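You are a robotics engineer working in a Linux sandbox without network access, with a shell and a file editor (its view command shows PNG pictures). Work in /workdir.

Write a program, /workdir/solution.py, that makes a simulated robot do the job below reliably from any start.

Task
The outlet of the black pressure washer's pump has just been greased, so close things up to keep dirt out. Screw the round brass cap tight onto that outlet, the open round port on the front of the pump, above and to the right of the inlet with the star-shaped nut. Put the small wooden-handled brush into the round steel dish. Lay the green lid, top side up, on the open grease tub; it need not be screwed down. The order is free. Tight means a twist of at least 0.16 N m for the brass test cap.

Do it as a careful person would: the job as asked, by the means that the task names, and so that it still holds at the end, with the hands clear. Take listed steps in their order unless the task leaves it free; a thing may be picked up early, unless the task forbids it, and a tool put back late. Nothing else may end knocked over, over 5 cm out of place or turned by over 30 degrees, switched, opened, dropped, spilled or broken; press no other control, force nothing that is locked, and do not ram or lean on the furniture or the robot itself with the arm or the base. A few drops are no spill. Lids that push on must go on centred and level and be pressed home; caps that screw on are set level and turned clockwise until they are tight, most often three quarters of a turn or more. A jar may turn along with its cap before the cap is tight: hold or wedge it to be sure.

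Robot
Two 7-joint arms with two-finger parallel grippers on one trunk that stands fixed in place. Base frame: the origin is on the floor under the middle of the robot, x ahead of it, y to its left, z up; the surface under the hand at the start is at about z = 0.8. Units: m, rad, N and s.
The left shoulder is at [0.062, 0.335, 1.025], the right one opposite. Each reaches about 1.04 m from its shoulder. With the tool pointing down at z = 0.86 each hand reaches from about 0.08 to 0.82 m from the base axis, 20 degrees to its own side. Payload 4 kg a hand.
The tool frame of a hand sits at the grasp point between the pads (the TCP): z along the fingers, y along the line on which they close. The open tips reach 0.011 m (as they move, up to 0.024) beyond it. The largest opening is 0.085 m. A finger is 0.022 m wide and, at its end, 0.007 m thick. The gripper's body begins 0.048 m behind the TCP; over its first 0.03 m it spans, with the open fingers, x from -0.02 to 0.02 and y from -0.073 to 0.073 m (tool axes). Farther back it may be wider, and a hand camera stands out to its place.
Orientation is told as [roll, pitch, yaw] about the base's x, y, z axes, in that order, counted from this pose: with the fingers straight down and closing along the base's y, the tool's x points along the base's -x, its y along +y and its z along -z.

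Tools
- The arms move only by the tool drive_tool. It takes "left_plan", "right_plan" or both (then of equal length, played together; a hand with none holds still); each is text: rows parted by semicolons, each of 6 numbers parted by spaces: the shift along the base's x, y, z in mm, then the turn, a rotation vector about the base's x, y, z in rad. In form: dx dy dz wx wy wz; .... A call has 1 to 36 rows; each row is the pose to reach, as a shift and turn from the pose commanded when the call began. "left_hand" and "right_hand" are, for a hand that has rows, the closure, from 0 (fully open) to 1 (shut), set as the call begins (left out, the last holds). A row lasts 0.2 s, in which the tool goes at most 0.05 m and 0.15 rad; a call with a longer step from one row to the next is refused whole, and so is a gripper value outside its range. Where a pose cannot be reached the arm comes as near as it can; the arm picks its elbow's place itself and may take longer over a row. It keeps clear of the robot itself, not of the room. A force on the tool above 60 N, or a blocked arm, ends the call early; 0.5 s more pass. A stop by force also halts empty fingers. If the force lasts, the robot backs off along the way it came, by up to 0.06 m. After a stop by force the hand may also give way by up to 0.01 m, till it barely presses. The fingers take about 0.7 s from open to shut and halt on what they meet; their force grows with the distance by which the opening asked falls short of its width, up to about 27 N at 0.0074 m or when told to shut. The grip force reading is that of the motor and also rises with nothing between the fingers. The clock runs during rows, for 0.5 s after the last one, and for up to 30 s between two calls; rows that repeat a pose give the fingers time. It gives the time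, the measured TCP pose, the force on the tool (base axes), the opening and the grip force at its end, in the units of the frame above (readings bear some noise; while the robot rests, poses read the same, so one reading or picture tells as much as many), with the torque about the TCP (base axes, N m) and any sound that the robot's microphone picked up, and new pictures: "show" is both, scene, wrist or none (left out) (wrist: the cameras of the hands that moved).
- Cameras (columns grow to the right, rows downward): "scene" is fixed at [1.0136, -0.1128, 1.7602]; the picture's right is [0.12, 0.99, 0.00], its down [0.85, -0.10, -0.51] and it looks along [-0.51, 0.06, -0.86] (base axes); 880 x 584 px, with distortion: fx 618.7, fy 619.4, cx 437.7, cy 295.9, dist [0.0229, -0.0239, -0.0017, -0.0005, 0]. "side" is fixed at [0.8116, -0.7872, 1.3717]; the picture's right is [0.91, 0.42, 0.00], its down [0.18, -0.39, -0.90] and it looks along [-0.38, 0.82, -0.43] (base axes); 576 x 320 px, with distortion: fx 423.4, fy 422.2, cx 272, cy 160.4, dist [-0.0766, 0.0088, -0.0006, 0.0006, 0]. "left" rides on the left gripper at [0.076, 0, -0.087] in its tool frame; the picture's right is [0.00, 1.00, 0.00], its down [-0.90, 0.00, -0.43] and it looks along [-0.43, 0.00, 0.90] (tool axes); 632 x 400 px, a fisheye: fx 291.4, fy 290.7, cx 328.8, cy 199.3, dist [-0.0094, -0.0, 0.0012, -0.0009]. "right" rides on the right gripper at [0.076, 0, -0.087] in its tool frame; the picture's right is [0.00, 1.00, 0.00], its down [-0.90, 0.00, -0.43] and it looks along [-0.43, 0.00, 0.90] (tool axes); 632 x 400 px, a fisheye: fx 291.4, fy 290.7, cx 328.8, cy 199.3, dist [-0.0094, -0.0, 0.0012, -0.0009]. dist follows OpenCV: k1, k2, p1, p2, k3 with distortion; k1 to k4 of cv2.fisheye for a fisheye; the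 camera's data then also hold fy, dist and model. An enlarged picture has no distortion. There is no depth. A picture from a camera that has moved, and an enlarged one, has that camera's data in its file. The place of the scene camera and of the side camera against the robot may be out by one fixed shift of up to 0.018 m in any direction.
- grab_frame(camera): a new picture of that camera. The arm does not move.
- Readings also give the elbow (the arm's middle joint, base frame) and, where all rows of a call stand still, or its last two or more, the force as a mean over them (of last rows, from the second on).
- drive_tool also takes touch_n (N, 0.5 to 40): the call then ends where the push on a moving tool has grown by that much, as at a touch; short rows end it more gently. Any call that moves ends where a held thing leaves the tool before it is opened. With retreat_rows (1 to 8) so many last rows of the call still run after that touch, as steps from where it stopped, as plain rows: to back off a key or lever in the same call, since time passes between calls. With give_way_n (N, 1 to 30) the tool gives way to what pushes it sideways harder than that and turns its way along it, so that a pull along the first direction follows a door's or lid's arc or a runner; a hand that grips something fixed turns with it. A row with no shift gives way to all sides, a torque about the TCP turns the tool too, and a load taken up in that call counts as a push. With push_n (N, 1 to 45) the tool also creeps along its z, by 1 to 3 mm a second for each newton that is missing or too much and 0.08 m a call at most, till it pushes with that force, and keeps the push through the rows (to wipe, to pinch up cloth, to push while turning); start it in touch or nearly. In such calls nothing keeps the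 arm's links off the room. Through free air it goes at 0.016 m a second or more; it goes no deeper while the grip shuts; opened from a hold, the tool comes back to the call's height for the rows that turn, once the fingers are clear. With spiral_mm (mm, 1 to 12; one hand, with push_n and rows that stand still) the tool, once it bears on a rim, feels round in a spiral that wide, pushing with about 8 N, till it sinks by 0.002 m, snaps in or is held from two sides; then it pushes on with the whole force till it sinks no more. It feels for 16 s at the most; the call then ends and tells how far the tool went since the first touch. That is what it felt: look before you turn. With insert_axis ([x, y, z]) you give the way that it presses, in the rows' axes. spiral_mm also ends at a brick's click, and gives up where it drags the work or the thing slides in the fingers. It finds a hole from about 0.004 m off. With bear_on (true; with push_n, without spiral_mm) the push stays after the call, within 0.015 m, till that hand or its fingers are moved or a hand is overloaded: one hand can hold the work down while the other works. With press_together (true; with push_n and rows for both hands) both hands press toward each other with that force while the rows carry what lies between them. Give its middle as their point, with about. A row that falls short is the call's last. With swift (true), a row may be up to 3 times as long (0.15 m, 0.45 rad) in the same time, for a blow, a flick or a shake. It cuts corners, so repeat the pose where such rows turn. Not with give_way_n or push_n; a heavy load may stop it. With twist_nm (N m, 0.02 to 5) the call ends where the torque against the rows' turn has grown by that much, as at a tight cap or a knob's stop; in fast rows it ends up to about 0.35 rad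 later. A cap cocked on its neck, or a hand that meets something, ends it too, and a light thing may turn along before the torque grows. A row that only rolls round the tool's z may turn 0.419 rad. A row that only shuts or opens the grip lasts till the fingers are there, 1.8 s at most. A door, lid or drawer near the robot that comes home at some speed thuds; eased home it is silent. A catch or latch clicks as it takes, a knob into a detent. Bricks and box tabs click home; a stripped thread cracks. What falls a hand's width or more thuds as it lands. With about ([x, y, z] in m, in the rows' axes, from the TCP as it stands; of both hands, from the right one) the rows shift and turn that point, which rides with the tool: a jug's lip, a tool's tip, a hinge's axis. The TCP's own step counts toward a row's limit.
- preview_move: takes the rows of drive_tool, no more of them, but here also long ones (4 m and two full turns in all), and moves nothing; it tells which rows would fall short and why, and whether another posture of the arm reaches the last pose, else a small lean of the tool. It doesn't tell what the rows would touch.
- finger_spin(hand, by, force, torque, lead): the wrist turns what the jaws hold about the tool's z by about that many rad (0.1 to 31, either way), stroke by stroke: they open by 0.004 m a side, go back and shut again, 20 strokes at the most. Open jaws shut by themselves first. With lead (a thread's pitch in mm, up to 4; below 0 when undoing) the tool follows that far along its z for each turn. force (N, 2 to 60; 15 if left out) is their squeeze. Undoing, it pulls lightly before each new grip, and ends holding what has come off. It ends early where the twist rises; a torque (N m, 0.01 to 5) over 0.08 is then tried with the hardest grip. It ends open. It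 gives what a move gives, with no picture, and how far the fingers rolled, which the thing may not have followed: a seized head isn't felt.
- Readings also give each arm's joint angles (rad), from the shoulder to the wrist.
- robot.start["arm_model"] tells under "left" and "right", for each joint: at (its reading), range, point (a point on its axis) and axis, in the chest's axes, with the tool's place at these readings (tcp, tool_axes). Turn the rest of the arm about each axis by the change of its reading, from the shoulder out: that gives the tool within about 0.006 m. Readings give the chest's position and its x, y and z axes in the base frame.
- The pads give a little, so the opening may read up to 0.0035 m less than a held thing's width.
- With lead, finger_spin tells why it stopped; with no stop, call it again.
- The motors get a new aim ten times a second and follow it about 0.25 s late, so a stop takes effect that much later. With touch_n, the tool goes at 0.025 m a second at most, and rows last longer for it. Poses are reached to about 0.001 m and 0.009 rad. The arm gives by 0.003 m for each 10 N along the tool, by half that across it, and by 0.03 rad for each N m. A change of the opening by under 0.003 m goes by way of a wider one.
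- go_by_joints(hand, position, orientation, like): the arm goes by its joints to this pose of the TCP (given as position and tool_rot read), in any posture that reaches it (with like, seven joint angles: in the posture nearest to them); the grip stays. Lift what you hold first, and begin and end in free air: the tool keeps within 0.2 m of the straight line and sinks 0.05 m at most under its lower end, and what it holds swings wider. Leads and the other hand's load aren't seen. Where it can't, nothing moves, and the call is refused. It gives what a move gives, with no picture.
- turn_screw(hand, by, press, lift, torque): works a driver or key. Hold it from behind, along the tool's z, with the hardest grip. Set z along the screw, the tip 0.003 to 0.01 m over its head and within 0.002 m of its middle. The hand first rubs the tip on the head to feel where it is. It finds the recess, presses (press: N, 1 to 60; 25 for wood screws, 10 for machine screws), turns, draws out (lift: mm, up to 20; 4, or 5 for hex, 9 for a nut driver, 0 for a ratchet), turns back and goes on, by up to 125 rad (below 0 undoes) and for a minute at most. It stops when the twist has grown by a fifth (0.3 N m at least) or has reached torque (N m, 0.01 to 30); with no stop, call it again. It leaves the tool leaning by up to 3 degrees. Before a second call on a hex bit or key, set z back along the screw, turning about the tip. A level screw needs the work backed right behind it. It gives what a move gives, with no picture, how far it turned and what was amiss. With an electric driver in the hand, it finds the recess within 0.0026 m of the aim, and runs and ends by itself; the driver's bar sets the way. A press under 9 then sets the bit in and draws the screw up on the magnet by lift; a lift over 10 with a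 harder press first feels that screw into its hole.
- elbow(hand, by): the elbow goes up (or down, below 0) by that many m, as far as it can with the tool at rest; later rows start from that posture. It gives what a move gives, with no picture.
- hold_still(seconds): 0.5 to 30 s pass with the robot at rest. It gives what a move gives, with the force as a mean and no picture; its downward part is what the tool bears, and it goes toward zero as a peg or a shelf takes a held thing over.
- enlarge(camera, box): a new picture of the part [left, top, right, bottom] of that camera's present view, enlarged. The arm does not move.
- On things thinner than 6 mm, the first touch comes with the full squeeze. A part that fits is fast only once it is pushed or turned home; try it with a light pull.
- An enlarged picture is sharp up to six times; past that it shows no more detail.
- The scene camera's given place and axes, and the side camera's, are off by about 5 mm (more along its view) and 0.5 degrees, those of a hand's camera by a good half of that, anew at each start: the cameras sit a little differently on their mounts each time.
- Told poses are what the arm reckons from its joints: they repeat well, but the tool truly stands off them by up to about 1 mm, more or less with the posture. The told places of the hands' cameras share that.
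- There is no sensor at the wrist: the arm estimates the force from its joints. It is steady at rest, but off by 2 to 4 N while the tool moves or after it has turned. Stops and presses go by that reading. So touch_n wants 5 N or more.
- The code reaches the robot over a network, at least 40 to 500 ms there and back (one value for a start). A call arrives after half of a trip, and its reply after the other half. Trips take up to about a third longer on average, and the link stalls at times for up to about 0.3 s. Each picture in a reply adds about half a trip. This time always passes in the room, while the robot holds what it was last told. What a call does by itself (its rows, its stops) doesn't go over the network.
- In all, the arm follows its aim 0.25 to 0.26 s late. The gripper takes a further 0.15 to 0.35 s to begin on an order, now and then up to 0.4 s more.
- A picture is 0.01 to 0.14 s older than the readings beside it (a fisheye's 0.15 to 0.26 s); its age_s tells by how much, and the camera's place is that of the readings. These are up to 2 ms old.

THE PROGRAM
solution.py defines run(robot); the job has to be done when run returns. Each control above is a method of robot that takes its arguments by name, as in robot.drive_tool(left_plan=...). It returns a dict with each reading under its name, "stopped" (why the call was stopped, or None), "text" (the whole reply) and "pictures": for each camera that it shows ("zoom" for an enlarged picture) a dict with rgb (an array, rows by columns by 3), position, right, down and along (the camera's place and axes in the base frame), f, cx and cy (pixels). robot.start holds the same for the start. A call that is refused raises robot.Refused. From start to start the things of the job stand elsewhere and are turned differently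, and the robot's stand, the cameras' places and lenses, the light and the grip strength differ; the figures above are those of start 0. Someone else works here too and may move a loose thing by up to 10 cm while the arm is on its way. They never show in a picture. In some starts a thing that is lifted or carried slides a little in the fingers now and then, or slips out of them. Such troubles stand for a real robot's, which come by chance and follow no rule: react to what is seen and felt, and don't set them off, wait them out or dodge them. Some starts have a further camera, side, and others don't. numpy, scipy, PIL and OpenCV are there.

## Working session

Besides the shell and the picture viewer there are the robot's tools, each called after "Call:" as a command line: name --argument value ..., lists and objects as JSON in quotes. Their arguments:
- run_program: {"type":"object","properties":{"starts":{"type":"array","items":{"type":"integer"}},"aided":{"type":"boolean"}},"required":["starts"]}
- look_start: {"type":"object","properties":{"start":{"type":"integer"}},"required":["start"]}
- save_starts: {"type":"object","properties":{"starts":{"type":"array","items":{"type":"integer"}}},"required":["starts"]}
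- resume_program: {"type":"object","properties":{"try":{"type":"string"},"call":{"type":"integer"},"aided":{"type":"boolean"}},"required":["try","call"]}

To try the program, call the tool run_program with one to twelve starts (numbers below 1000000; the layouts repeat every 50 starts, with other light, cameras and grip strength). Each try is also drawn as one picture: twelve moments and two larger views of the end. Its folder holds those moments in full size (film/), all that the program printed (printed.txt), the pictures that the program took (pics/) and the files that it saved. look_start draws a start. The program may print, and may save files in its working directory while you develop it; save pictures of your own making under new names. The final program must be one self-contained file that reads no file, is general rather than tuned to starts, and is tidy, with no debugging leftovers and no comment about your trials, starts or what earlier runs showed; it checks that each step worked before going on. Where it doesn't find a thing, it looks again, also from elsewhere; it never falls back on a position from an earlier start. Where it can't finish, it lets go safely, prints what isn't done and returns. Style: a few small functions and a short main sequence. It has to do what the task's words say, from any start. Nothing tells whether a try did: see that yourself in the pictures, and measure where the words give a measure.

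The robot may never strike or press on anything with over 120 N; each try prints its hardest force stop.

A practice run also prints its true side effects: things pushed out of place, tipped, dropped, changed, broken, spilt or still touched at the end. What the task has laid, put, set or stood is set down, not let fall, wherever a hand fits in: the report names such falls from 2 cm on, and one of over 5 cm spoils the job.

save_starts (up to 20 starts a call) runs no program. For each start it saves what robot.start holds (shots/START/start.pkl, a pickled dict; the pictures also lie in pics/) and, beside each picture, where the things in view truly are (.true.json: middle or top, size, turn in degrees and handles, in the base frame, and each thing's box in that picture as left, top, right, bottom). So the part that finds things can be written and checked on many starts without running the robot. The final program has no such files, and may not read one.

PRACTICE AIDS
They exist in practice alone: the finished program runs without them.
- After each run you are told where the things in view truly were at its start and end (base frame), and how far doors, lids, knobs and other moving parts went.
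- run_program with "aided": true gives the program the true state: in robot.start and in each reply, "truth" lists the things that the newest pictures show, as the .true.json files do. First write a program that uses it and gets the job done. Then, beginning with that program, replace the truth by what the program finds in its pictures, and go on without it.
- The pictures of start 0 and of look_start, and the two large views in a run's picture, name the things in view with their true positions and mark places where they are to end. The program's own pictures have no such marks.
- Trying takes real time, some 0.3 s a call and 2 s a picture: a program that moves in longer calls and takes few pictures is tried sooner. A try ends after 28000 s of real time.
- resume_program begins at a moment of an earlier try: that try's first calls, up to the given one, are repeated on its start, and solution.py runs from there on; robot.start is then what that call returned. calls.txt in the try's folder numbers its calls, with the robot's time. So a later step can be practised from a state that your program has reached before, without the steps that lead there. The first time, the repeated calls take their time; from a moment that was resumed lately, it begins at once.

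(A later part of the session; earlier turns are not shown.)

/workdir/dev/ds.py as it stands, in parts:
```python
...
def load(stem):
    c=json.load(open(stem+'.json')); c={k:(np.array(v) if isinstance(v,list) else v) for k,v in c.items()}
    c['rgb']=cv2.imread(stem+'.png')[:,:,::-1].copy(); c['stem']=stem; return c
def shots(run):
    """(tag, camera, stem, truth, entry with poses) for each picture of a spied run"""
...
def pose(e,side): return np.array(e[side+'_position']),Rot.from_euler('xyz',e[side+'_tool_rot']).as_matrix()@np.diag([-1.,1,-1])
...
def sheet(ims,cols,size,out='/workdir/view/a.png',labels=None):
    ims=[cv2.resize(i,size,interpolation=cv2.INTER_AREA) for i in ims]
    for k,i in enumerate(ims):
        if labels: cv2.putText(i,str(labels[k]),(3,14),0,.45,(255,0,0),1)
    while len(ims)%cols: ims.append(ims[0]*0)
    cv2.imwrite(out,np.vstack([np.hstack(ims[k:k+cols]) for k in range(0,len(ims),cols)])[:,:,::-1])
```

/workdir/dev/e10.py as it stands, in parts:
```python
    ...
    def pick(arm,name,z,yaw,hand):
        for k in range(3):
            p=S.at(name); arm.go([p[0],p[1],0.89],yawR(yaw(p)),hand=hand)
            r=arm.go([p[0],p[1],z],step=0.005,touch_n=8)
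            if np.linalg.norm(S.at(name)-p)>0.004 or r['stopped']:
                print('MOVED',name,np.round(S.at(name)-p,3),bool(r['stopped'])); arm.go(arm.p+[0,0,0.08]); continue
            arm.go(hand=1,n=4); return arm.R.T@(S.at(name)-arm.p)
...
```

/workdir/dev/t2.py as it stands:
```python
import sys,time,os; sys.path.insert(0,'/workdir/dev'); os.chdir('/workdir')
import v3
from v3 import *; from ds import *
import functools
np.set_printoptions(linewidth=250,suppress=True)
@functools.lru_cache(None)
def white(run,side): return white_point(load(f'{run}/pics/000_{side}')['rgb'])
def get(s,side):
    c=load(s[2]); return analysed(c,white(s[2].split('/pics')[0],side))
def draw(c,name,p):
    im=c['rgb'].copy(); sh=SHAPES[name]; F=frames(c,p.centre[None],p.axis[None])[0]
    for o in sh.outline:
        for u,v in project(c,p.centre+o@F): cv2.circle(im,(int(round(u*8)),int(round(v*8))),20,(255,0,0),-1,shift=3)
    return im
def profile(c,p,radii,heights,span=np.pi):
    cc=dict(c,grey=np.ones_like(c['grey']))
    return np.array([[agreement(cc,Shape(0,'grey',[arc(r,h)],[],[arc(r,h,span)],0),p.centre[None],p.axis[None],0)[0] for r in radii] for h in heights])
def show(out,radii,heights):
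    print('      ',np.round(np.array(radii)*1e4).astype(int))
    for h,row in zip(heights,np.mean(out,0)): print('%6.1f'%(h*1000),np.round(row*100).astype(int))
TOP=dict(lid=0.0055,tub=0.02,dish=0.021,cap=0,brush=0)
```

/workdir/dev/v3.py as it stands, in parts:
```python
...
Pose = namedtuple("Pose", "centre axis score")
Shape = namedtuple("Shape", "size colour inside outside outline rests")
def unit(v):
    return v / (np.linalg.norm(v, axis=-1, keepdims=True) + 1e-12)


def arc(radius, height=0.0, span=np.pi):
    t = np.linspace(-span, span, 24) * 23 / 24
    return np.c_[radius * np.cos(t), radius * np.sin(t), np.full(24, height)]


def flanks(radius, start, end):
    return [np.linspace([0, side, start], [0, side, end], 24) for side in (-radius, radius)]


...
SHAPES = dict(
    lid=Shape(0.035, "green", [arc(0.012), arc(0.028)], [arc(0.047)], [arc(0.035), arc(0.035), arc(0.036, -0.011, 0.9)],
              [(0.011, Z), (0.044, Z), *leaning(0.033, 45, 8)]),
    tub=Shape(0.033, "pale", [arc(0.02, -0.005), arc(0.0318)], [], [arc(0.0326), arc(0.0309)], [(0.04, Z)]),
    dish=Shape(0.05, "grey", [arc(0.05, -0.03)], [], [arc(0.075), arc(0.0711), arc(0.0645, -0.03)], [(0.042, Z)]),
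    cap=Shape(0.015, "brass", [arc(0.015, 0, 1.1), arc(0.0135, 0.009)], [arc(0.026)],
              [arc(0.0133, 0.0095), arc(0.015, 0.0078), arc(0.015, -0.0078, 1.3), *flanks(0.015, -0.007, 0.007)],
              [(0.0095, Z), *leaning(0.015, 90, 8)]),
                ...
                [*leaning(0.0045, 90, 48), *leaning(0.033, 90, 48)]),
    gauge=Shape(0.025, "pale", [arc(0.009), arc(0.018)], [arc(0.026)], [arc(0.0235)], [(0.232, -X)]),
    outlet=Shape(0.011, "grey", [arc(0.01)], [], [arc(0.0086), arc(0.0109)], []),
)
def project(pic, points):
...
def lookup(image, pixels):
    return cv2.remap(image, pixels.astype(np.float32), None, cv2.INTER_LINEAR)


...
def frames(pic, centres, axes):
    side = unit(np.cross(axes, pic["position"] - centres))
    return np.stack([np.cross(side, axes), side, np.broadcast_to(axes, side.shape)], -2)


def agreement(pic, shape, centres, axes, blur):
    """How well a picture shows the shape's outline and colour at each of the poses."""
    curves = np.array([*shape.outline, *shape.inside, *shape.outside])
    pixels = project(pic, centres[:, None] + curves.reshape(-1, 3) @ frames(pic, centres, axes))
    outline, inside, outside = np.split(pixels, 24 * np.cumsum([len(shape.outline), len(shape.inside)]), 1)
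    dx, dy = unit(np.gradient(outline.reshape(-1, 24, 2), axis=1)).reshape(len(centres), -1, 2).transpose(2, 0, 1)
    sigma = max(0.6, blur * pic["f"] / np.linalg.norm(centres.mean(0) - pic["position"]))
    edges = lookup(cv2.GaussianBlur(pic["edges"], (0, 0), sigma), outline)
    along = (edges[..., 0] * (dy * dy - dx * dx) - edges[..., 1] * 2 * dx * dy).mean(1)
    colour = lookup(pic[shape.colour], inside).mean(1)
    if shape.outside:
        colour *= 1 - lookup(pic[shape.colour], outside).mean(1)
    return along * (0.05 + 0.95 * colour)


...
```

Call:
run_program --starts '[3,9,22,25]' --aided true

```text
start 3: the program ran to its end; ended at 60 s after 61 calls; force stops 0; side effects: none; picture: runs/015_start3/film.png
truly, at the start (base frame, m): small grease brush middle [0.586, -0.135, 0.804], turned 82.0 degrees; parts dish top [0.459, -0.19, 0.814], turned 172.0 degrees; pressure washer middle [0.824, -0.125, 0.929], turned -90.0 degrees; lid of the grease tub middle [0.444, 0.291, 0.805], turned -179.0 degrees; tub of silicone grease middle [0.513, 0.072, 0.82], turned -127.0 degrees; steel parts dish middle [0.459, -0.19, 0.821], turned 172.0 degrees; brass test cap middle [0.47, -0.02, 0.809], turned -90.0 degrees
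truly, at the end (base frame, m): small grease brush middle [0.586, -0.135, 0.804], turned 82.0 degrees; parts dish top [0.459, -0.19, 0.814], turned 172.0 degrees; pressure washer middle [0.824, -0.125, 0.929], turned -90.0 degrees; lid of the grease tub middle [0.444, 0.291, 0.805], turned -179.0 degrees; tub of silicone grease middle [0.513, 0.072, 0.82], turned -127.0 degrees; brass jetter middle [0.657, 0.03, 0.806], turned 28.0 degrees; inlet swivel nut middle [0.764, 0.031, 0.911], turned to -0.0 degrees (shut 0.0, open 360.0); inlet screen middle [0.764, 0.031, 0.911], turned -90.0 degrees; brass test cap middle [0.47, -0.02, 0.809], turned -90.0 degrees; pressure knob middle [0.816, 0.012, 1.031], turned to 0.0 degrees (shut 0.0, open 270.0); bent steel pick middle [0.667, -0.142, 0.805], turned 86.0 degrees; washer hood middle [0.81, -0.145, 1.023], turned to -0.0 degrees (shut 0.0, open 100.0); washer switch middle [0.734, -0.222, 0.929], turned to 0.0 degrees (shut 0.0, open 90.0); hose nipple for the inlet middle [0.585, 0.23, 0.821], turned -90.0 degrees; steel parts dish middle [0.459, -0.19, 0.821], turned 172.0 degrees; upper middle drawer of the work bench middle [0.459, -0.05, 0.686], slid to 0.0 (shut 0.0, open 0.36)
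truly, parts that move: washer switch turns from 0 (shut) to 90 (open) degrees: 0 at the start, 0 to 0 on the way, 0 at the end; inlet swivel nut turns from 0 (shut) to 360 (open) degrees: -0 at the start, -0 to -0 on the way, -0 at the end; upper middle drawer of the work bench slides from 0 (shut) to 360 (open) mm: 0 at the start, 0 to 0 on the way, 0 at the end; pressure knob turns from 0 (shut) to 270 (open) degrees: 0 at the start, 0 to 0 on the way, 0 at the end; release sleeve of the hose coupler slides from 0 (shut) to 5 (open) mm: -0 at the start, -0 to -0 on the way, -0 at the end; upper left drawer of the work bench slides from 0 (shut) to 360 (open) mm: 0 at the start, 0 to 0 on the way, 0 at the end; lower left drawer of the work bench slides from 0 (shut) to 360 (open) mm: 0 at the start, 0 to 0 on the way, 0 at the end; washer hood turns from 0 (shut) to 100 (open) degrees: -0 at the start, -0 to -0 on the way, -0 at the end

start 9: the program ran to its end; ended at 73 s after 61 calls; force stops 0; side effects: none; picture: runs/015_start9/film.png
truly, at the start (base frame, m): small grease brush middle [0.636, -0.235, 0.804], turned 82.0 degrees; parts dish top [0.506, -0.286, 0.814], turned 107.0 degrees; pressure washer middle [0.874, -0.225, 0.929], turned -90.0 degrees; lid of the grease tub middle [0.465, 0.239, 0.805], turned -164.0 degrees; tub of silicone grease middle [0.39, 0.11, 0.82], turned 80.0 degrees; brass test cap middle [0.52, -0.12, 0.809], turned -90.0 degrees; steel parts dish middle [0.506, -0.286, 0.821], turned 107.0 degrees
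truly, at the end (base frame, m): small grease brush middle [0.636, -0.235, 0.804], turned 82.0 degrees; parts dish top [0.506, -0.286, 0.814], turned 107.0 degrees; pressure washer middle [0.874, -0.225, 0.929], turned -90.0 degrees; lid of the grease tub middle [0.516, 0.289, 0.805], turned -163.0 degrees; tub of silicone grease middle [0.39, 0.11, 0.82], turned 80.0 degrees; brass jetter middle [0.707, -0.07, 0.806], turned 28.0 degrees; inlet swivel nut middle [0.814, -0.069, 0.911], turned to -0.0 degrees (shut 0.0, open 360.0); inlet screen middle [0.814, -0.069, 0.911], turned -90.0 degrees; brass test cap middle [0.52, -0.12, 0.809], turned -90.0 degrees; pressure knob middle [0.866, -0.088, 1.031], turned to 0.0 degrees (shut 0.0, open 270.0); bent steel pick middle [0.717, -0.242, 0.805], turned 86.0 degrees; washer hood middle [0.86, -0.245, 1.023], turned to -0.0 degrees (shut 0.0, open 100.0); washer switch middle [0.784, -0.322, 0.929], turned to 0.0 degrees (shut 0.0, open 90.0); hose nipple for the inlet middle [0.635, 0.13, 0.821], turned -90.0 degrees; steel parts dish middle [0.506, -0.286, 0.821], turned 107.0 degrees; upper middle drawer of the work bench middle [0.509, -0.15, 0.686], slid to 0.0 (shut 0.0, open 0.36)
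truly, parts that move: washer switch turns from 0 (shut) to 90 (open) degrees: 0 at the start, 0 to 0 on the way, 0 at the end; upper left drawer of the work bench slides from 0 (shut) to 360 (open) mm: 0 at the start, 0 to 0 on the way, 0 at the end; upper middle drawer of the work bench slides from 0 (shut) to 360 (open) mm: 0 at the start, 0 to 0 on the way, 0 at the end; lower left drawer of the work bench slides from 0 (shut) to 360 (open) mm: 0 at the start, 0 to 0 on the way, 0 at the end; lower middle drawer of the work bench slides from 0 (shut) to 360 (open) mm: 0 at the start, 0 to 0 on the way, 0 at the end; inlet swivel nut turns from 0 (shut) to 360 (open) degrees: -0 at the start, -0 to -0 on the way, -0 at the end; release sleeve of the hose coupler slides from 0 (shut) to 5 (open) mm: -0 at the start, -0 to -0 on the way, -0 at the end; washer hood turns from 0 (shut) to 100 (open) degrees: -0 at the start, -0 to -0 on the way, -0 at the end

start 22: the program ran to its end; ended at 63 s after 61 calls; force stops 0; side effects: none; picture: runs/015_start22/film.png
truly, at the start (base frame, m): small grease brush middle [0.536, -0.235, 0.804], turned 82.0 degrees; parts dish top [0.385, -0.508, 0.814], turned 59.0 degrees; pressure washer middle [0.774, -0.225, 0.929], turned -90.0 degrees; lid of the grease tub middle [0.415, 0.109, 0.805], turned 125.0 degrees; tub of silicone grease middle [0.506, -0.004, 0.82], turned -100.0 degrees; washer switch middle [0.684, -0.322, 0.929], turned to 0.0 degrees (shut 0.0, open 90.0); brass test cap middle [0.42, -0.12, 0.809], turned -90.0 degrees; washer hood middle [0.76, -0.245, 1.023], turned to -0.0 degrees (shut 0.0, open 100.0); hose nipple for the inlet middle [0.535, 0.13, 0.821], turned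 -90.0 degrees; steel parts dish middle [0.385, -0.508, 0.821], turned 59.0 degrees
truly, at the end (base frame, m): small grease brush middle [0.536, -0.235, 0.804], turned 82.0 degrees; parts dish top [0.385, -0.508, 0.814], turned 59.0 degrees; pressure washer middle [0.774, -0.225, 0.929], turned -90.0 degrees; lid of the grease tub middle [0.415, 0.109, 0.805], turned 125.0 degrees; tub of silicone grease middle [0.506, -0.004, 0.82], turned -100.0 degrees; brass jetter middle [0.607, -0.07, 0.806], turned 28.0 degrees; inlet swivel nut middle [0.714, -0.069, 0.911], turned to -0.0 degrees (shut 0.0, open 360.0); inlet screen middle [0.714, -0.069, 0.911], turned -90.0 degrees; brass test cap middle [0.42, -0.12, 0.809], turned -90.0 degrees; pressure knob middle [0.766, -0.088, 1.031], turned to 0.0 degrees (shut 0.0, open 270.0); bent steel pick middle [0.617, -0.242, 0.805], turned 86.0 degrees; washer hood middle [0.76, -0.245, 1.023], turned to -0.0 degrees (shut 0.0, open 100.0); washer switch middle [0.684, -0.322, 0.929], turned to 0.0 degrees (shut 0.0, open 90.0); hose nipple for the inlet middle [0.535, 0.13, 0.821], turned -90.0 degrees; upper middle drawer of the work bench middle [0.409, -0.15, 0.686], slid to 0.0 (shut 0.0, open 0.36); release sleeve of the hose coupler middle [0.77, 0.083, 0.817], slid to -0.0 (shut 0.0, open 0.005)
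truly, parts that move: washer switch turns from 0 (shut) to 90 (open) degrees: 0 at the start, 0 to 0 on the way, 0 at the end; washer hood turns from 0 (shut) to 100 (open) degrees: -0 at the start, -0 to -0 on the way, -0 at the end; motor fan turns from 0 (shut) to 360 (open) degrees: 0 at the start, 0 to 0 on the way, 0 at the end; inlet swivel nut turns from 0 (shut) to 360 (open) degrees: -0 at the start, -0 to -0 on the way, -0 at the end; pressure knob turns from 0 (shut) to 270 (open) degrees: 0 at the start, 0 to 0 on the way, 0 at the end; release sleeve of the hose coupler slides from 0 (shut) to 5 (open) mm: -0 at the start, -0 to -0 on the way, -0 at the end; upper middle drawer of the work bench slides from 0 (shut) to 360 (open) mm: 0 at the start, 0 to 0 on the way, 0 at the end; upper left drawer of the work bench slides from 0 (shut) to 360 (open) mm: 0 at the start, 0 to 0 on the way, 0 at the end

start 25: the program ran to its end; ended at 79 s after 61 calls; force stops 0; side effects: none; picture: runs/015_start25/film.png
truly, at the start (base frame, m): small grease brush middle [0.586, -0.135, 0.804], turned 82.0 degrees; parts dish top [0.413, -0.295, 0.814], turned -146.0 degrees; pressure washer middle [0.824, -0.125, 0.929], turned -90.0 degrees; lid of the grease tub middle [0.39, 0.442, 0.805], turned -162.0 degrees; tub of silicone grease middle [0.375, 0.047, 0.82], turned 56.0 degrees; steel parts dish middle [0.413, -0.295, 0.821], turned -146.0 degrees; brass test cap middle [0.47, -0.02, 0.809], turned -90.0 degrees
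truly, at the end (base frame, m): small grease brush middle [0.586, -0.135, 0.804], turned 82.0 degrees; parts dish top [0.413, -0.295, 0.814], turned -146.0 degrees; pressure washer middle [0.824, -0.125, 0.929], turned -90.0 degrees; lid of the grease tub middle [0.39, 0.442, 0.805], turned -162.0 degrees; tub of silicone grease middle [0.375, 0.047, 0.82], turned 56.0 degrees; brass jetter middle [0.657, 0.03, 0.806], turned 28.0 degrees; inlet swivel nut middle [0.764, 0.031, 0.911], turned to -0.0 degrees (shut 0.0, open 360.0); inlet screen middle [0.764, 0.031, 0.911], turned -90.0 degrees; brass test cap middle [0.47, -0.02, 0.809], turned -90.0 degrees; pressure knob middle [0.816, 0.012, 1.031], turned to 0.0 degrees (shut 0.0, open 270.0); bent steel pick middle [0.667, -0.142, 0.805], turned 86.0 degrees; washer hood middle [0.81, -0.145, 1.023], turned to -0.0 degrees (shut 0.0, open 100.0); washer switch middle [0.734, -0.222, 0.929], turned to 0.0 degrees (shut 0.0, open 90.0); hose nipple for the inlet middle [0.585, 0.23, 0.821], turned -90.0 degrees; upper middle drawer of the work bench middle [0.459, -0.05, 0.686], slid to 0.0 (shut 0.0, open 0.36); release sleeve of the hose coupler middle [0.82, 0.183, 0.817], slid to -0.0 (shut 0.0, open 0.005)
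truly, parts that move: washer switch turns from 0 (shut) to 90 (open) degrees: 0 at the start, 0 to 0 on the way, 0 at the end; upper middle drawer of the work bench slides from 0 (shut) to 360 (open) mm: 0 at the start, 0 to 0 on the way, 0 at the end; inlet swivel nut turns from 0 (shut) to 360 (open) degrees: -0 at the start, -0 to -0 on the way, -0 at the end; lower middle drawer of the work bench slides from 0 (shut) to 360 (open) mm: 0 at the start, 0 to 0 on the way, 0 at the end; upper left drawer of the work bench slides from 0 (shut) to 360 (open) mm: 0 at the start, 0 to 0 on the way, 0 at the end; lower left drawer of the work bench slides from 0 (shut) to 360 (open) mm: 0 at the start, 0 to 0 on the way, 0 at the end; upper right drawer of the work bench slides from 0 (shut) to 360 (open) mm: 0 at the start, 0 to 0 on the way, 0 at the end; motor fan turns from 0 (shut) to 360 (open) degrees: 0 at the start, 0 to 0 on the way, 0 at the end
```

```bash
cd /workdir/dev; python - <<'E'
s=open('v3.py').read()
a=s.index('def agreement'); 
s=s[:a]+'''def blurred(pic, point, blur):
    sigma = max(0.6, blur * pic["f"] / np.linalg.norm(point - pic["position"]))
    return dict(pic, edges=cv2.GaussianBlur(pic["edges"], (0, 0), sigma))


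def agreement(pic, shape, centres, axes):
    """How well a picture shows the shape's outline and colour at each of the poses."""
    curves = np.array([*shape.outline, *shape.inside, *shape.outside])
    pixels = project(pic, centres[:, None] + curves.reshape(-1, 3) @ frames(pic, centres, axes))
    outline, inside, outside = np.split(pixels, 24 * np.cumsum([len(shape.outline), len(shape.inside)]), 1)
    dx, dy = unit(np.gradient(outline.reshape(-1, 24, 2), axis=1)).reshape(len(centres), -1, 2).transpose(2, 0, 1)
    edges = lookup(pic["edges"], outline)
    along = (edges[..., 0] * (dy * dy - dx * dx) - edges[..., 1] * 2 * dx * dy).mean(1)
    colour = lookup(pic[shape.colour], inside).mean(1)
    if shape.outside:
        colour *= 1 - lookup(pic[shape.colour], outside).mean(1)
    return along * (0.05 + 0.95 * colour)


def fit(pictures, name, seeds, reach, tilt=0.0, n=12000):
    """The pose near one of the seeds (centre, axis) that the pictures show best, by differential evolution."""
    shape, rng = SHAPES[name], np.random.default_rng(0)
    spread = np.r_[np.broadcast_to(reach, 3), tilt, tilt, tilt]
    poses = rng.choice(np.reshape(seeds, (-1, 6)), n) + rng.uniform(-spread, spread, (n, 6))

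    def rate(poses):
        poses[:, 3:] = unit(poses[:, 3:])
        return np.mean([agreement(pic, shape, poses[:, :3], poses[:, 3:]) for pic in soft], 0)

    for blur in shape.size / np.geomspace(12, 200, 8):
        soft = [blurred(pic, poses[:, :3].mean(0), blur) for pic in pictures]
        scores = rate(poses)
        keep = np.argsort(scores)[-300:]
        poses, scores = poses[keep], scores[keep]
        for _ in range(8):
            a, b = rng.choice(poses, (2, 300))
            lead = rng.choice(poses[np.argsort(scores)[-45:]], 300)
            jitter = rng.normal(0, blur / 4, poses.shape) * (spread > 0) / np.repeat([1, shape.size], 3)
            trials = poses + rng.uniform(0, 1, (300, 1)) * (lead - poses) + 0.5 * (a - b) + jitter
            better = (new := rate(trials)) > scores
            poses[better], scores[better] = trials[better], new[better]
    i = scores.argmax()
    return Pose(poses[i, :3], poses[i, 3:], scores[i])


def votes(pictures, name, cells, step):
    shape = SHAPES[name]
    total, views = 0, 0.5
    for pic in pictures:
        pic, best = blurred(pic, cells.mean((0, 1)), step / 2), np.zeros(cells.shape[:2])
        near_colour = cv2.dilate(pic[shape.colour], np.ones((3, 3)))
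        for height, axis in shape.rests:
            centres = cells + height * Z
            hits = np.argwhere(lookup(near_colour, project(pic, centres)) > 0.5)
            for k in range(0, len(hits), 8000):
                i, j = hits[k:k + 8000].T
                best[i, j] = np.maximum(best[i, j], agreement(pic, shape, centres[i, j], axis))
        total = total + ndimage.maximum_filter(best, round(0.026 / step))
        views = views + lookup(np.ones_like(near_colour), project(pic, cells))
    return ndimage.gaussian_filter(total / views, 0.005 / step)
'''
s=s.replace("[arc(0.0133, 0.0095), arc(0.015, 0.0078), arc(0.015, -0.0078, 1.3), *flanks(0.015, -0.007, 0.007)]","[arc(0.013, 0.0095), arc(0.013, 0.0095), arc(0.015, 0.0077), arc(0.015, -0.0092, 1.2), *flanks(0.0149, -0.008, 0.007)]")
open('v3.py','w').write(s)
s=open('t2.py').read()
s=s.replace("cc=dict(c,grey=np.ones_like(c['grey']))","cc=blurred(dict(c,grey=np.ones_like(c['grey'])),p.centre,0)").replace("p.axis[None],0)[0]","p.axis[None])[0]")
open('t2.py','w').write(s)
E
cat > t9.py <<'E'
from t2 import *
ims=[]
for name in sys.argv[1].split(','):
  side='left' if name in('lid','tub') else 'right'
  for run in sorted(glob.glob('runs/015*')):
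    S=[s for s in shots(run) if s[0]=='cal-'+name]; C=[get(s,side) for s in S]; T=S[-1][3]
    if name in TOP: P=np.array(T[name]['centre'])+Z*TOP[name]; ax=Z
    else: P=np.array(T['washer']['centre'])+[-.074,.1235,.036]+(np.array([.04,.0535,.067]) if name=='gauge' else 0); ax=-X
    if name=='brush': ax=np.array([np.cos(1.43),np.sin(1.43),0])
    tp,R=pose(S[-1][4],side); t=time.time()
    ps=[fit([c],name,[(P,ax)],0.012,0.1*(name=='brush')) for c in C]; t=(time.time()-t)/4
    # triangulate the single view centres
    A=np.zeros((3,3)); b=np.zeros(3)
    for c,p in zip(C,ps):
        d=unit(p.centre-c['position']); M=np.eye(3)-np.outer(d,d); A+=M; b+=M@c['position']
    Q=np.linalg.solve(A,b)
    ratio=[np.linalg.norm(Q-c['position'])/np.linalg.norm(p.centre-c['position']) for c,p in zip(C,ps)]
    pm=fit(C,name,[(Q,ax)],0.005,0.1)
    print(name,run[-2:],'%.1fs'%t,'tri',((Q-P)@R*1000).round(1),'ratio',np.round(ratio,3),'sc',np.round([p.score for p in ps],2),'multi',((pm.centre-P)@R*1000).round(1),pm.axis.round(3),round(pm.score,2))
    ims+= [draw(C[1],name,ps[1]),draw(C[3],name,ps[3])]
sheet(ims,8,(200,200),out='/workdir/view/%s.png'%sys.argv[2])
E
export OMP_NUM_THREADS=1; (python t9.py tub,lid,dish a > /tmp/a.txt 2>&1 &  python t9.py cap,brush,gauge,outlet b > /tmp/b.txt 2>&1; wait); cat /tmp/a.txt /tmp/b.txt
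```

```text
tub 22 0.5s tri [-0.1  3.2  0.9] ratio [1.013 1.019 1.007 1.008] sc [0.74 0.73 0.79 0.79] multi [0.4 3.  0.1] [-0.017 -0.008  1.   ] 0.68
tub 25 0.4s tri [0.8 1.  0.9] ratio [1.008 1.006 1.004 1.005] sc [0.81 0.73 0.78 0.79] multi [1.1 1.1 0.6] [-0.016  0.006  1.   ] 0.71
tub t3 0.3s tri [-3.4  0.   3.3] ratio [1.024 1.021 1.02  1.035] sc [0.79 0.81 0.8  0.82] multi [-2.5 -0.2  2.6] [-0.08  -0.008  0.997] 0.62
tub t9 0.3s tri [ 3.7 -1.7 -7.1] ratio [1.013 1.013 1.013 1.009] sc [0.86 0.76 0.85 0.8 ] multi [ 4.2 -1.8 -7.9] [-0.016 -0.005  1.   ] 0.76
lid 22 0.6s tri [0.2 5.  2. ] ratio [1.011 1.099 1.015 1.013] sc [0.86 0.44 0.86 0.81] multi [0.4 4.3 0.2] [ 0.001 -0.015  1.   ] 0.67
lid 25 0.4s tri [1.9 1.2 0.9] ratio [1.002 1.001 0.999 0.999] sc [0.9  0.81 0.85 0.88] multi [1.9 1.2 1. ] [ 0.004 -0.005  1.   ] 0.84
lid t3 0.4s tri [-4.6  1.1  5.4] ratio [1.024 1.024 1.027 1.038] sc [0.91 0.84 0.92 0.89] multi [-3.1  1.   3.9] [-0.035 -0.038  0.999] 0.69
lid t9 0.4s tri [ 47.9   1.8 -44.7] ratio [0.418 0.683 0.621 0.795] sc [0.01 0.   0.01 0.72] multi [38.3 -4.3 -4.7] [-0.463 -0.258  0.848] 0.15
dish 22 0.4s tri [-2.8  0.1  4. ] ratio [1.    0.996 1.015 1.005] sc [0.87 0.77 0.77 0.82] multi [-2.4 -0.4  3.9] [-0.018  0.     1.   ] 0.76
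dish 25 0.4s tri [-3.4  1.9  5.3] ratio [0.99  0.992 1.001 0.995] sc [0.85 0.75 0.72 0.81] multi [-3.3  1.3  5.8] [-0.029  0.011  1.   ] 0.77
dish t3 0.4s tri [ 0.7  0.9 -1.8] ratio [0.993 0.993 1.002 1.006] sc [0.79 0.72 0.66 0.73] multi [ 1.1  0.3 -1.4] [-0.02  -0.005  1.   ] 0.73
dish t9 0.4s tri [-3.3 -2.1  5.6] ratio [0.995 0.985 0.988 0.988] sc [0.84 0.7  0.73 0.78] multi [-4.2 -1.8  6.7] [0.018 0.008 1.   ] 0.74
cap 22 0.8s tri [-1.7 -0.9  1.6] ratio [1.019 1.016 1.017 1.02 ] sc [0.56 0.72 0.64 0.68] multi [-0.8 -1.   0.7] [0.048 0.003 0.999] 0.43
cap 25 0.7s tri [-3.7  0.9  2.9] ratio [1.008 1.005 1.005 1.009] sc [0.59 0.69 0.66 0.62] multi [-3.8  1.3  2.8] [-0.009 -0.012  1.   ] 0.48
cap t3 0.7s tri [ 0.8  0.4 -2. ] ratio [1.014 1.004 1.02  1.019] sc [0.5  0.61 0.64 0.58] multi [ 1.3  0.5 -2.9] [ 0.002 -0.019  1.   ] 0.38
cap t9 0.6s tri [-3.3 -2.   3.9] ratio [0.998 0.996 1.003 0.992] sc [0.52 0.63 0.59 0.6 ] multi [-3.2 -1.8  4.2] [ 0.009 -0.017  1.   ] 0.51
brush 22 0.6s tri [-2.5  6.1 11.4] ratio [1.021 1.307 0.99  1.011] sc [0.97 0.88 0.81 0.96] multi [-2.5 -0.2  1. ] [ 0.157  0.987 -0.028] 0.83
brush 25 0.7s tri [-4.8  8.4 13.2] ratio [1.004 1.293 0.945 0.951] sc [0.97 0.93 0.84 0.8 ] multi [-5.2  0.8  8.3] [ 0.08   0.997 -0.006] 0.78
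brush t3 0.8s tri [0.7 8.1 4. ] ratio [0.99  1.002 0.973 0.971] sc [0.94 0.91 0.76 0.94] multi [-1.1  0.7 -0.1] [ 0.147  0.989 -0.006] 0.8
brush t9 0.6s tri [-3.1  4.1 13.8] ratio [1.011 1.301 0.981 1.001] sc [0.96 0.82 0.8  0.96] multi [-5.3 -2.7  6.4] [ 0.149  0.989 -0.017] 0.82
gauge 22 0.3s tri [-4.6  1.1 15.6] ratio [0.938 0.932 0.927 0.934] sc [0.83 0.76 0.89 0.85] multi [-5.8 -0.1 19.6] [-0.989 -0.106 -0.1  ] 0.51
gauge 25 0.3s tri [-2.7  2.9 15.7] ratio [0.928 0.916 0.918 0.924] sc [0.86 0.77 0.91 0.85] multi [-3.   1.3 17.3] [-0.983 -0.167 -0.073] 0.59
gauge t3 0.3s tri [2.1 2.5 7.8] ratio [0.928 0.914 0.917 0.922] sc [0.75 0.69 0.84 0.79] multi [ 0.5  1.1 12.2] [-0.982 -0.166 -0.088] 0.48
gauge t9 0.3s tri [-2.8 -2.  17.7] ratio [0.93  1.015 0.92  0.925] sc [0.82 0.35 0.87 0.79] multi [-3.5 -3.8 17.4] [-0.984 -0.172 -0.043] 0.5
outlet 22 0.2s tri [-5.1  0.7  4.8] ratio [1.021 0.928 1.033 1.033] sc [0.67 0.47 0.83 0.68] multi [-4.4  0.5  3.2] [-1.     0.025  0.008] 0.47
outlet 25 0.2s tri [-3.5  2.1  6.3] ratio [1.009 0.915 1.013 1.013] sc [0.68 0.51 0.81 0.68] multi [-3.   1.9  5.1] [-1.     0.007 -0.024] 0.66
outlet t3 0.2s tri [ 2.1  0.9 -3.2] ratio [1.004 0.906 0.776 1.002] sc [0.55 0.39 0.51 0.59] multi [ 1.1  1.4 -1.2] [-0.998  0.052 -0.021] 0.38
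outlet t9 0.2s tri [-3.9 -2.4  6.4] ratio [1.015 0.913 1.015 1.012] sc [0.67 0.44 0.83 0.65] multi [-3.1 -2.6  4.9] [-1.    -0.002 -0.009] 0.57
```

View /workdir/view/b.png

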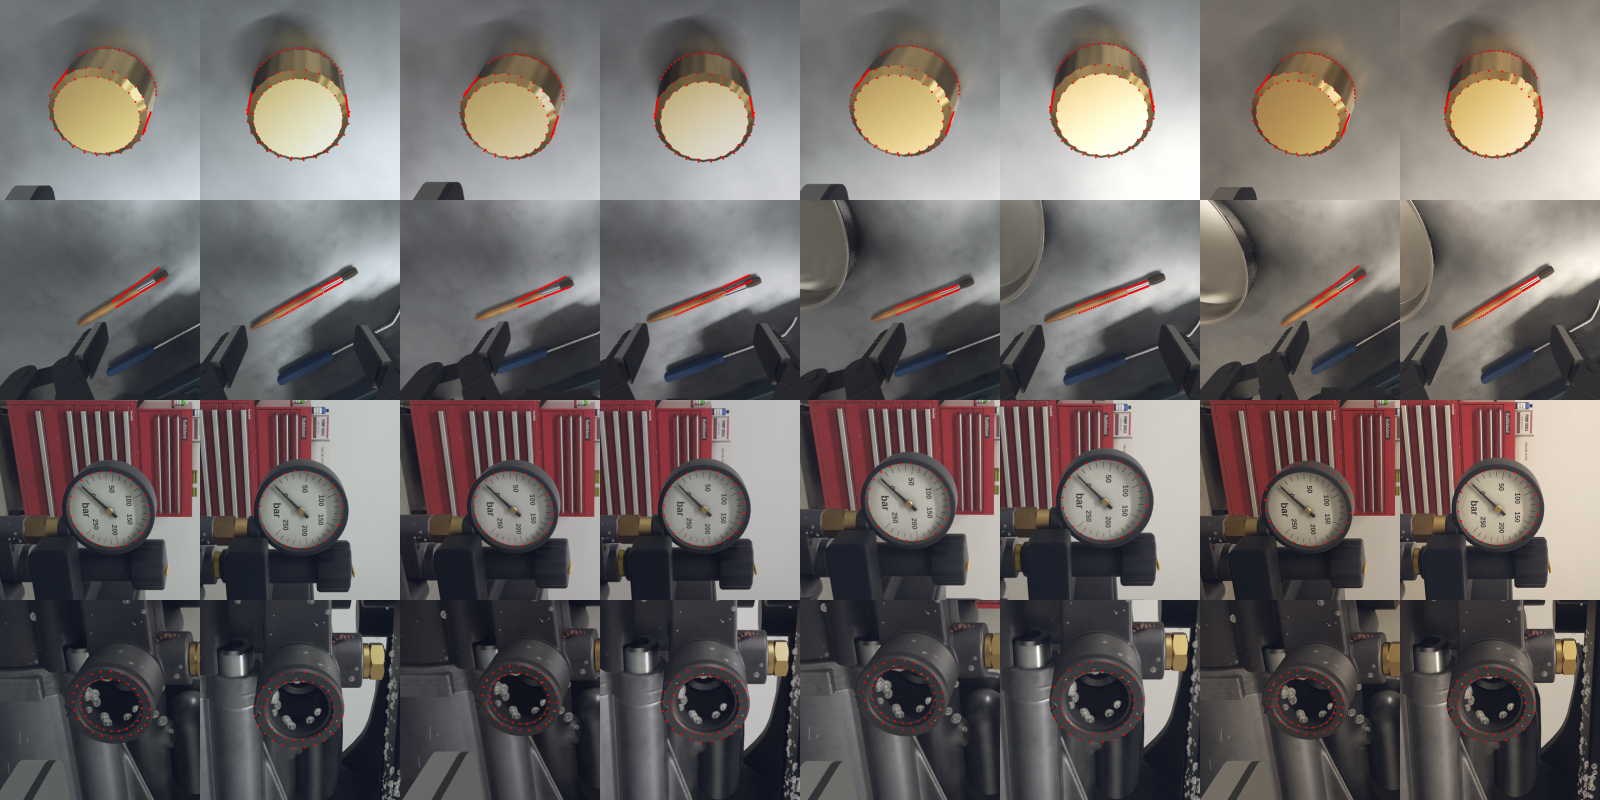

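```bash
cd /workdir/dev; cat > t10.py <<'E'
from t2 import *
ims=[];out=[];out2=[];out3=[]
radii=np.arange(.0056,.0125,.00025); heights=[0,-.0005,-.001,-.0015,-.002,-.003,-.005,-.008,-.01,-.012]
v3.SHAPES['x']=Shape(.011,'grey',[arc(.01)],[],[arc(.00876),arc(.0111)],0)
for run in sorted(glob.glob('runs/015*')):
    S=[s for s in shots(run) if s[0]=='cal-outlet'][2:]; T=S[-1][3]
    P=np.array(T['washer']['centre'])+[-.074,.1235,.036]
    for s in S:
        c=get(s,'right'); p=fit([c],'x',[(P,-X)],0.008)
        if p.score<.55: continue
        out.append(profile(c,p,radii,heights,1.0)); out2.append(profile(c,p,-radii,heights,1.0));out3.append(profile(c,p,radii,heights[:3]))
    ims.append((255*(c['rgb']/255.)**.6).astype(np.uint8)[100:560,80:540])
show(out,radii,heights); show(out2,radii,heights); show(out3,radii,heights)
sheet(ims[:3],3,(460,460))
E
python t10.py
```

```text
       [ 56  58  61  64  66  69  71  74  76  79  81  84  86  89  91  94  96  99 101 104 106 109 111 114 116 119 121 124]
   0.0 [ 0  1  5 10  7  2  5  8  8 22 52 58 75 60 16  0  0 -1  1  0  0 12 73 20  3 45 50 14]
  -0.5 [ 1  6 10  7  1  4 10 11 16 46 65 69 59 26  1  0 -1  0  0  0  9 68 32  0 39 56 10 16]
  -1.0 [ 7  9  6  2  2  8  9 15 36 73 59 59 35  1 -1 -1  0  0  0  8 58 43  0 32 61  8 14 21]
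  -1.5 [ 9  5  1  0  8 13 16 24 75 56 61 39  4  0  0  0  0  0  9 48 45  6 27 60 14  6 24 35]
  -2.0 [ 4 -1 -2  5 15 19 23 72 62 59 41 11  0  1  0  0  1 11 42 42 14 25 54 22  2 20 41 25]
  -3.0 [-3  3 16 21 21 48 69 54 38 18  2  0  1  0  1 13 33 34 22 30 42 30  7  3 45 37  4  2]
  -5.0 [30 37 50 52 38 22 11  4 -1  0  4 15 21 27 23 32 36 29 14  8 20 42 21  1  8  1  3  5]
  -8.0 [10  7  3  3 11 10 12 26 30 22 24 30 20 15 19 25 23 13  9  7  2  1  7  1  9  3  3  4]
 -10.0 [11  7 10 29 31 18 18 26 21 21 17 19 24 14  9  7  6  2  1  4  5  3  4  7  1 -2  7  3]
 -12.0 [28 16 13 22 23 22 16 15 22 17  9  6  5  6  3  1  6  4  2  4  8  1  1  7  0  5  2 10]
       [ 56  58  61  64  66  69  71  74  76  79  81  84  86  89  91  94  96  99 101 104 106 109 111 114 116 119 121 124]
   0.0 [ 5  9  5  3 26 55 29 33 53 33 80 54 48 64  5  0  0  1 -3  0  2 37 72 29 -3 -3 -3  0]
  -0.5 [ 9  6 10  6  2 16 62 32 25 58 32 75 64 43 67 10  0  0  1 -1 -1  1 26 70 41 -1 -3 -3]
  -1.0 [11  6  3 10  8  1  6 64 38 18 59 41 64 69 44 65 18  1  0  1 -1 -1  1 18 63 51  6 -3]
  -1.5 [12  9  5  3 10 10  2  2 60 47 16 56 50 52 70 52 57 26  3  0  1 -1 -2  0 17 52 54 16]
  -2.0 [ 9 10  7  4  2 10 11  2  3 52 51 17 49 55 47 67 60 48 31  8  0  0 -1 -1  1 17 39 53]
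  -3.0 [ 0  4 12 13  5  5  3 11 12  3  9 36 46 34 38 53 50 59 64 45 31 18  5 -1 -1  0  5 17]
  -5.0 [-3 -7 -1  4  6  3  4 11  8  5  1  7 13 18 17 20 28 38 43 40 47 52 51 42 36 22 15 10]
  -8.0 [ 0  6  7  6  7  4  4 -5 -5  0  4  3  0  3  8 10  6  6 12 20 21 19 20 24 27 30 37 35]
 -10.0 [ 0  2  0 -1  2  1  4  6  4  6  2 -1 -5 -6 -3  0  5  4  6  9 10  8  5 12 19 19 16 18]
 -12.0 [ 0  0  0  3  4  0 -2 -3  0  2 -1  1  2  7  3 -1 -3  0 -1 -4  2  5  4  5  2  5  6  8]
       [ 56  58  61  64  66  69  71  74  76  79  81  84  86  89  91  94  96  99 101 104 106 109 111 114 116 119 121 124]
   0.0 [ 5  6  8 13 15 22 20 30 37 37 60 54 60 67 10  0  1  2  0  0  0 26 74 31 16 19 17  8]
  -0.5 [ 4  5 12 13  7 10 25 33 36 49 47 67 56 48 29  3  1  0  1 -2  1 31 47 36 48 25  4  8]
  -1.0 [ 9 10  9 11  7  8  9 40 54 41 50 56 53 41 26 22  7  0  0  2 18 24 19 33 64 31 10  8]
```

View /workdir/view/a.png

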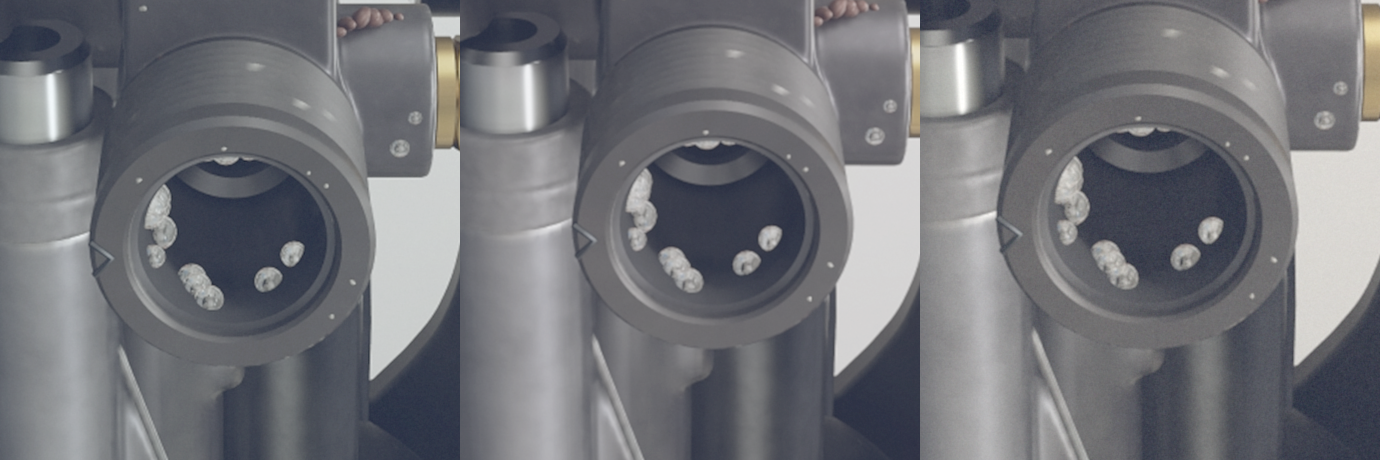

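```bash
cd /workdir/dev; python - <<'E'
s=open('v3.py').read()
s=s.replace("[arc(0.035), arc(0.035), arc(0.036, -0.011, 0.9)]","[arc(0.0354), arc(0.0354), arc(0.036, -0.011, 0.9)]")
s=s.replace("[arc(0.0326), arc(0.0309)]","[arc(0.033), arc(0.0313)]").replace("arc(0.0318)]","arc(0.0322)]")
s=s.replace("arc(0.013, 0.0095), arc(0.013, 0.0095), arc(0.015, 0.0077), arc(0.015, -0.0092, 1.2)","arc(0.0132, 0.0095), arc(0.0132, 0.0095), arc(0.0151, 0.0077), arc(0.0151, -0.0092, 1.2)")
s=s.replace("[arc(0.009), arc(0.018)], [arc(0.026)], [arc(0.0235)]","[arc(0.009), arc(0.016)], [arc(0.0235)], [arc(0.0217)]")
s=s.replace("[arc(0.0086), arc(0.0109)]","[arc(0.0111), arc(0.0111), arc(0.0088), arc(0.0116, -0.001, 2.0), arc(0.0083, -0.0006)]")
open('v3.py','w').write(s)
E
cat > t11.py <<'E'
from t2 import *
ims=[]
for run in sorted(glob.glob('runs/015*'))[:2]:
    S=[s for s in shots(run) if s[0]=='cal-brush']; C=[get(s,'right') for s in S]; T=S[-1][3]
    p=fit(C,'brush',[(np.array(T['brush']['centre']),np.array([.14,.99,0]))],.01,.1)
    c=C[3]; side=unit(np.cross(p.axis,c['position']-p.centre))
    a,b=np.meshgrid(np.arange(-.08,.08,.0001),np.arange(-.01,.01,.0001))
    px=project(c,p.centre+a[...,None]*p.axis+b[...,None]*side); im=lookup(c['rgb'],px); m=lookup(c['wood'],px)
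    im[::50,::50]=(255,0,0); im[95:105,::100]=(0,255,0); im[:,800]=(0,255,0)
    ims+=[im]; w=m.sum(0); print(np.round(w[::50]/20,1))
top=np.vstack(ims)
caps=[load(s[2])['rgb'] for s in pick('runs/013*',['cap-fallen'],['zoom'])]
print([(s[2][9:16],s[3]['cap']['centre'],s[3]['cap']['tilt'],s[3]['cap']['yaw']) for s in pick('runs/013*',['cap-fallen'],['zoom'])])
caps=[cv2.resize(c,(320,320)) for c in caps]; caps+= [caps[0]*0]*(10-len(caps))
cv2.imwrite('view/a.png',np.vstack([top,np.hstack(caps[:5]),np.hstack(caps[5:10])])[:,:,::-1])
E
export OMP_NUM_THREADS=1; (python t11.py > /tmp/a.txt 2>&1 &  python t9.py gauge,outlet b > /tmp/b.txt 2>&1; wait); cat /tmp/a.txt /tmp/b.txt
```

```text
[0.  0.  0.5 3.1 3.5 3.9 4.3 4.4 4.4 4.5 4.5 4.5 4.5 4.4 4.4 4.5 4.3 4.3 4.3 4.3 4.  3.7 0.  0.  0.  0.  0.  0.  0.  0.  0.  0. ]
[0.  0.  3.  3.5 3.9 4.3 4.6 4.5 4.6 4.6 4.6 4.5 4.6 4.6 4.5 4.5 4.5 4.4 4.4 4.3 4.2 3.8 1.3 0.  0.  0.  0.  0.  0.  0.  0.  0. ]
[('start10', [0.573, 0.006, 0.809], 180, 74.0), ('start10', [0.573, 0.006, 0.809], 180, 74.0), ('start12', [0.646, -0.05, 0.965], 90, -90.0), ('start12', [0.646, -0.05, 0.965], 90, -90.0), ('start14', [0.505, 0.145, 0.817], 111, 100.0), ('start14', [0.505, 0.145, 0.817], 111, 100.0), ('start15', [0.504, 0.049, 0.809], 180, 155.0), ('start15', [0.504, 0.049, 0.809], 180, 155.0), ('start17', [0.548, 0.109, 0.814], 90, 103.0), ('start17', [0.548, 0.109, 0.814], 90, 103.0), ('start18', [0.539, -0.068, 0.815], 90, -81.0), ('start18', [0.539, -0.068, 0.815], 90, -81.0), ('start19', [0.581, -0.057, 0.931], 62, -97.0), ('start19', [0.581, -0.057, 0.931], 62, -97.0)]
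gauge 22 0.3s tri [-4.5  1.1 15.5] ratio [1.014 1.009 1.003 1.011] sc [0.81 0.76 0.88 0.84] multi [-4.1  0.9 14.7] [-0.997 -0.063  0.048] 0.58
gauge 25 0.3s tri [-2.7  2.9 15.7] ratio [1.005 0.992 0.994 1.   ] sc [0.86 0.77 0.91 0.85] multi [-2.8  2.9 15.9] [-1.    -0.025 -0.008] 0.8
gauge t3 0.2s tri [2.  2.5 8. ] ratio [1.007 0.992 0.994 0.999] sc [0.74 0.71 0.84 0.78] multi [2.  2.4 8.1] [-1.    -0.027  0.005] 0.73
gauge t9 0.2s tri [-2.9 -2.1 16.1] ratio [1.003 0.991 0.991 0.998] sc [0.8  0.73 0.86 0.78] multi [-3.1 -2.3 16.6] [-0.999 -0.033 -0.023] 0.72
outlet 22 0.5s tri [-4.6  0.5  3.5] ratio [0.993 1.001 1.005 1.006] sc [0.66 0.61 0.76 0.67] multi [-4.5  0.6  3.5] [-1.     0.    -0.011] 0.49
outlet 25 0.5s tri [-2.9  1.9  4.9] ratio [0.988 0.986 0.986 0.987] sc [0.66 0.62 0.76 0.67] multi [-2.9  1.8  4.8] [-1.    -0.028 -0.011] 0.61
outlet t3 0.5s tri [ 2.3  0.7 -4.1] ratio [0.978 0.979 0.979 0.979] sc [0.53 0.52 0.65 0.58] multi [ 2.3  0.7 -3.6] [-0.999 -0.038  0.006] 0.31
outlet t9 0.4s tri [-3.4 -2.6  5.2] ratio [0.989 0.986 0.988 0.987] sc [0.65 0.59 0.79 0.64] multi [-3.3 -2.6  5.1] [-0.999 -0.047 -0.019] 0.52
```

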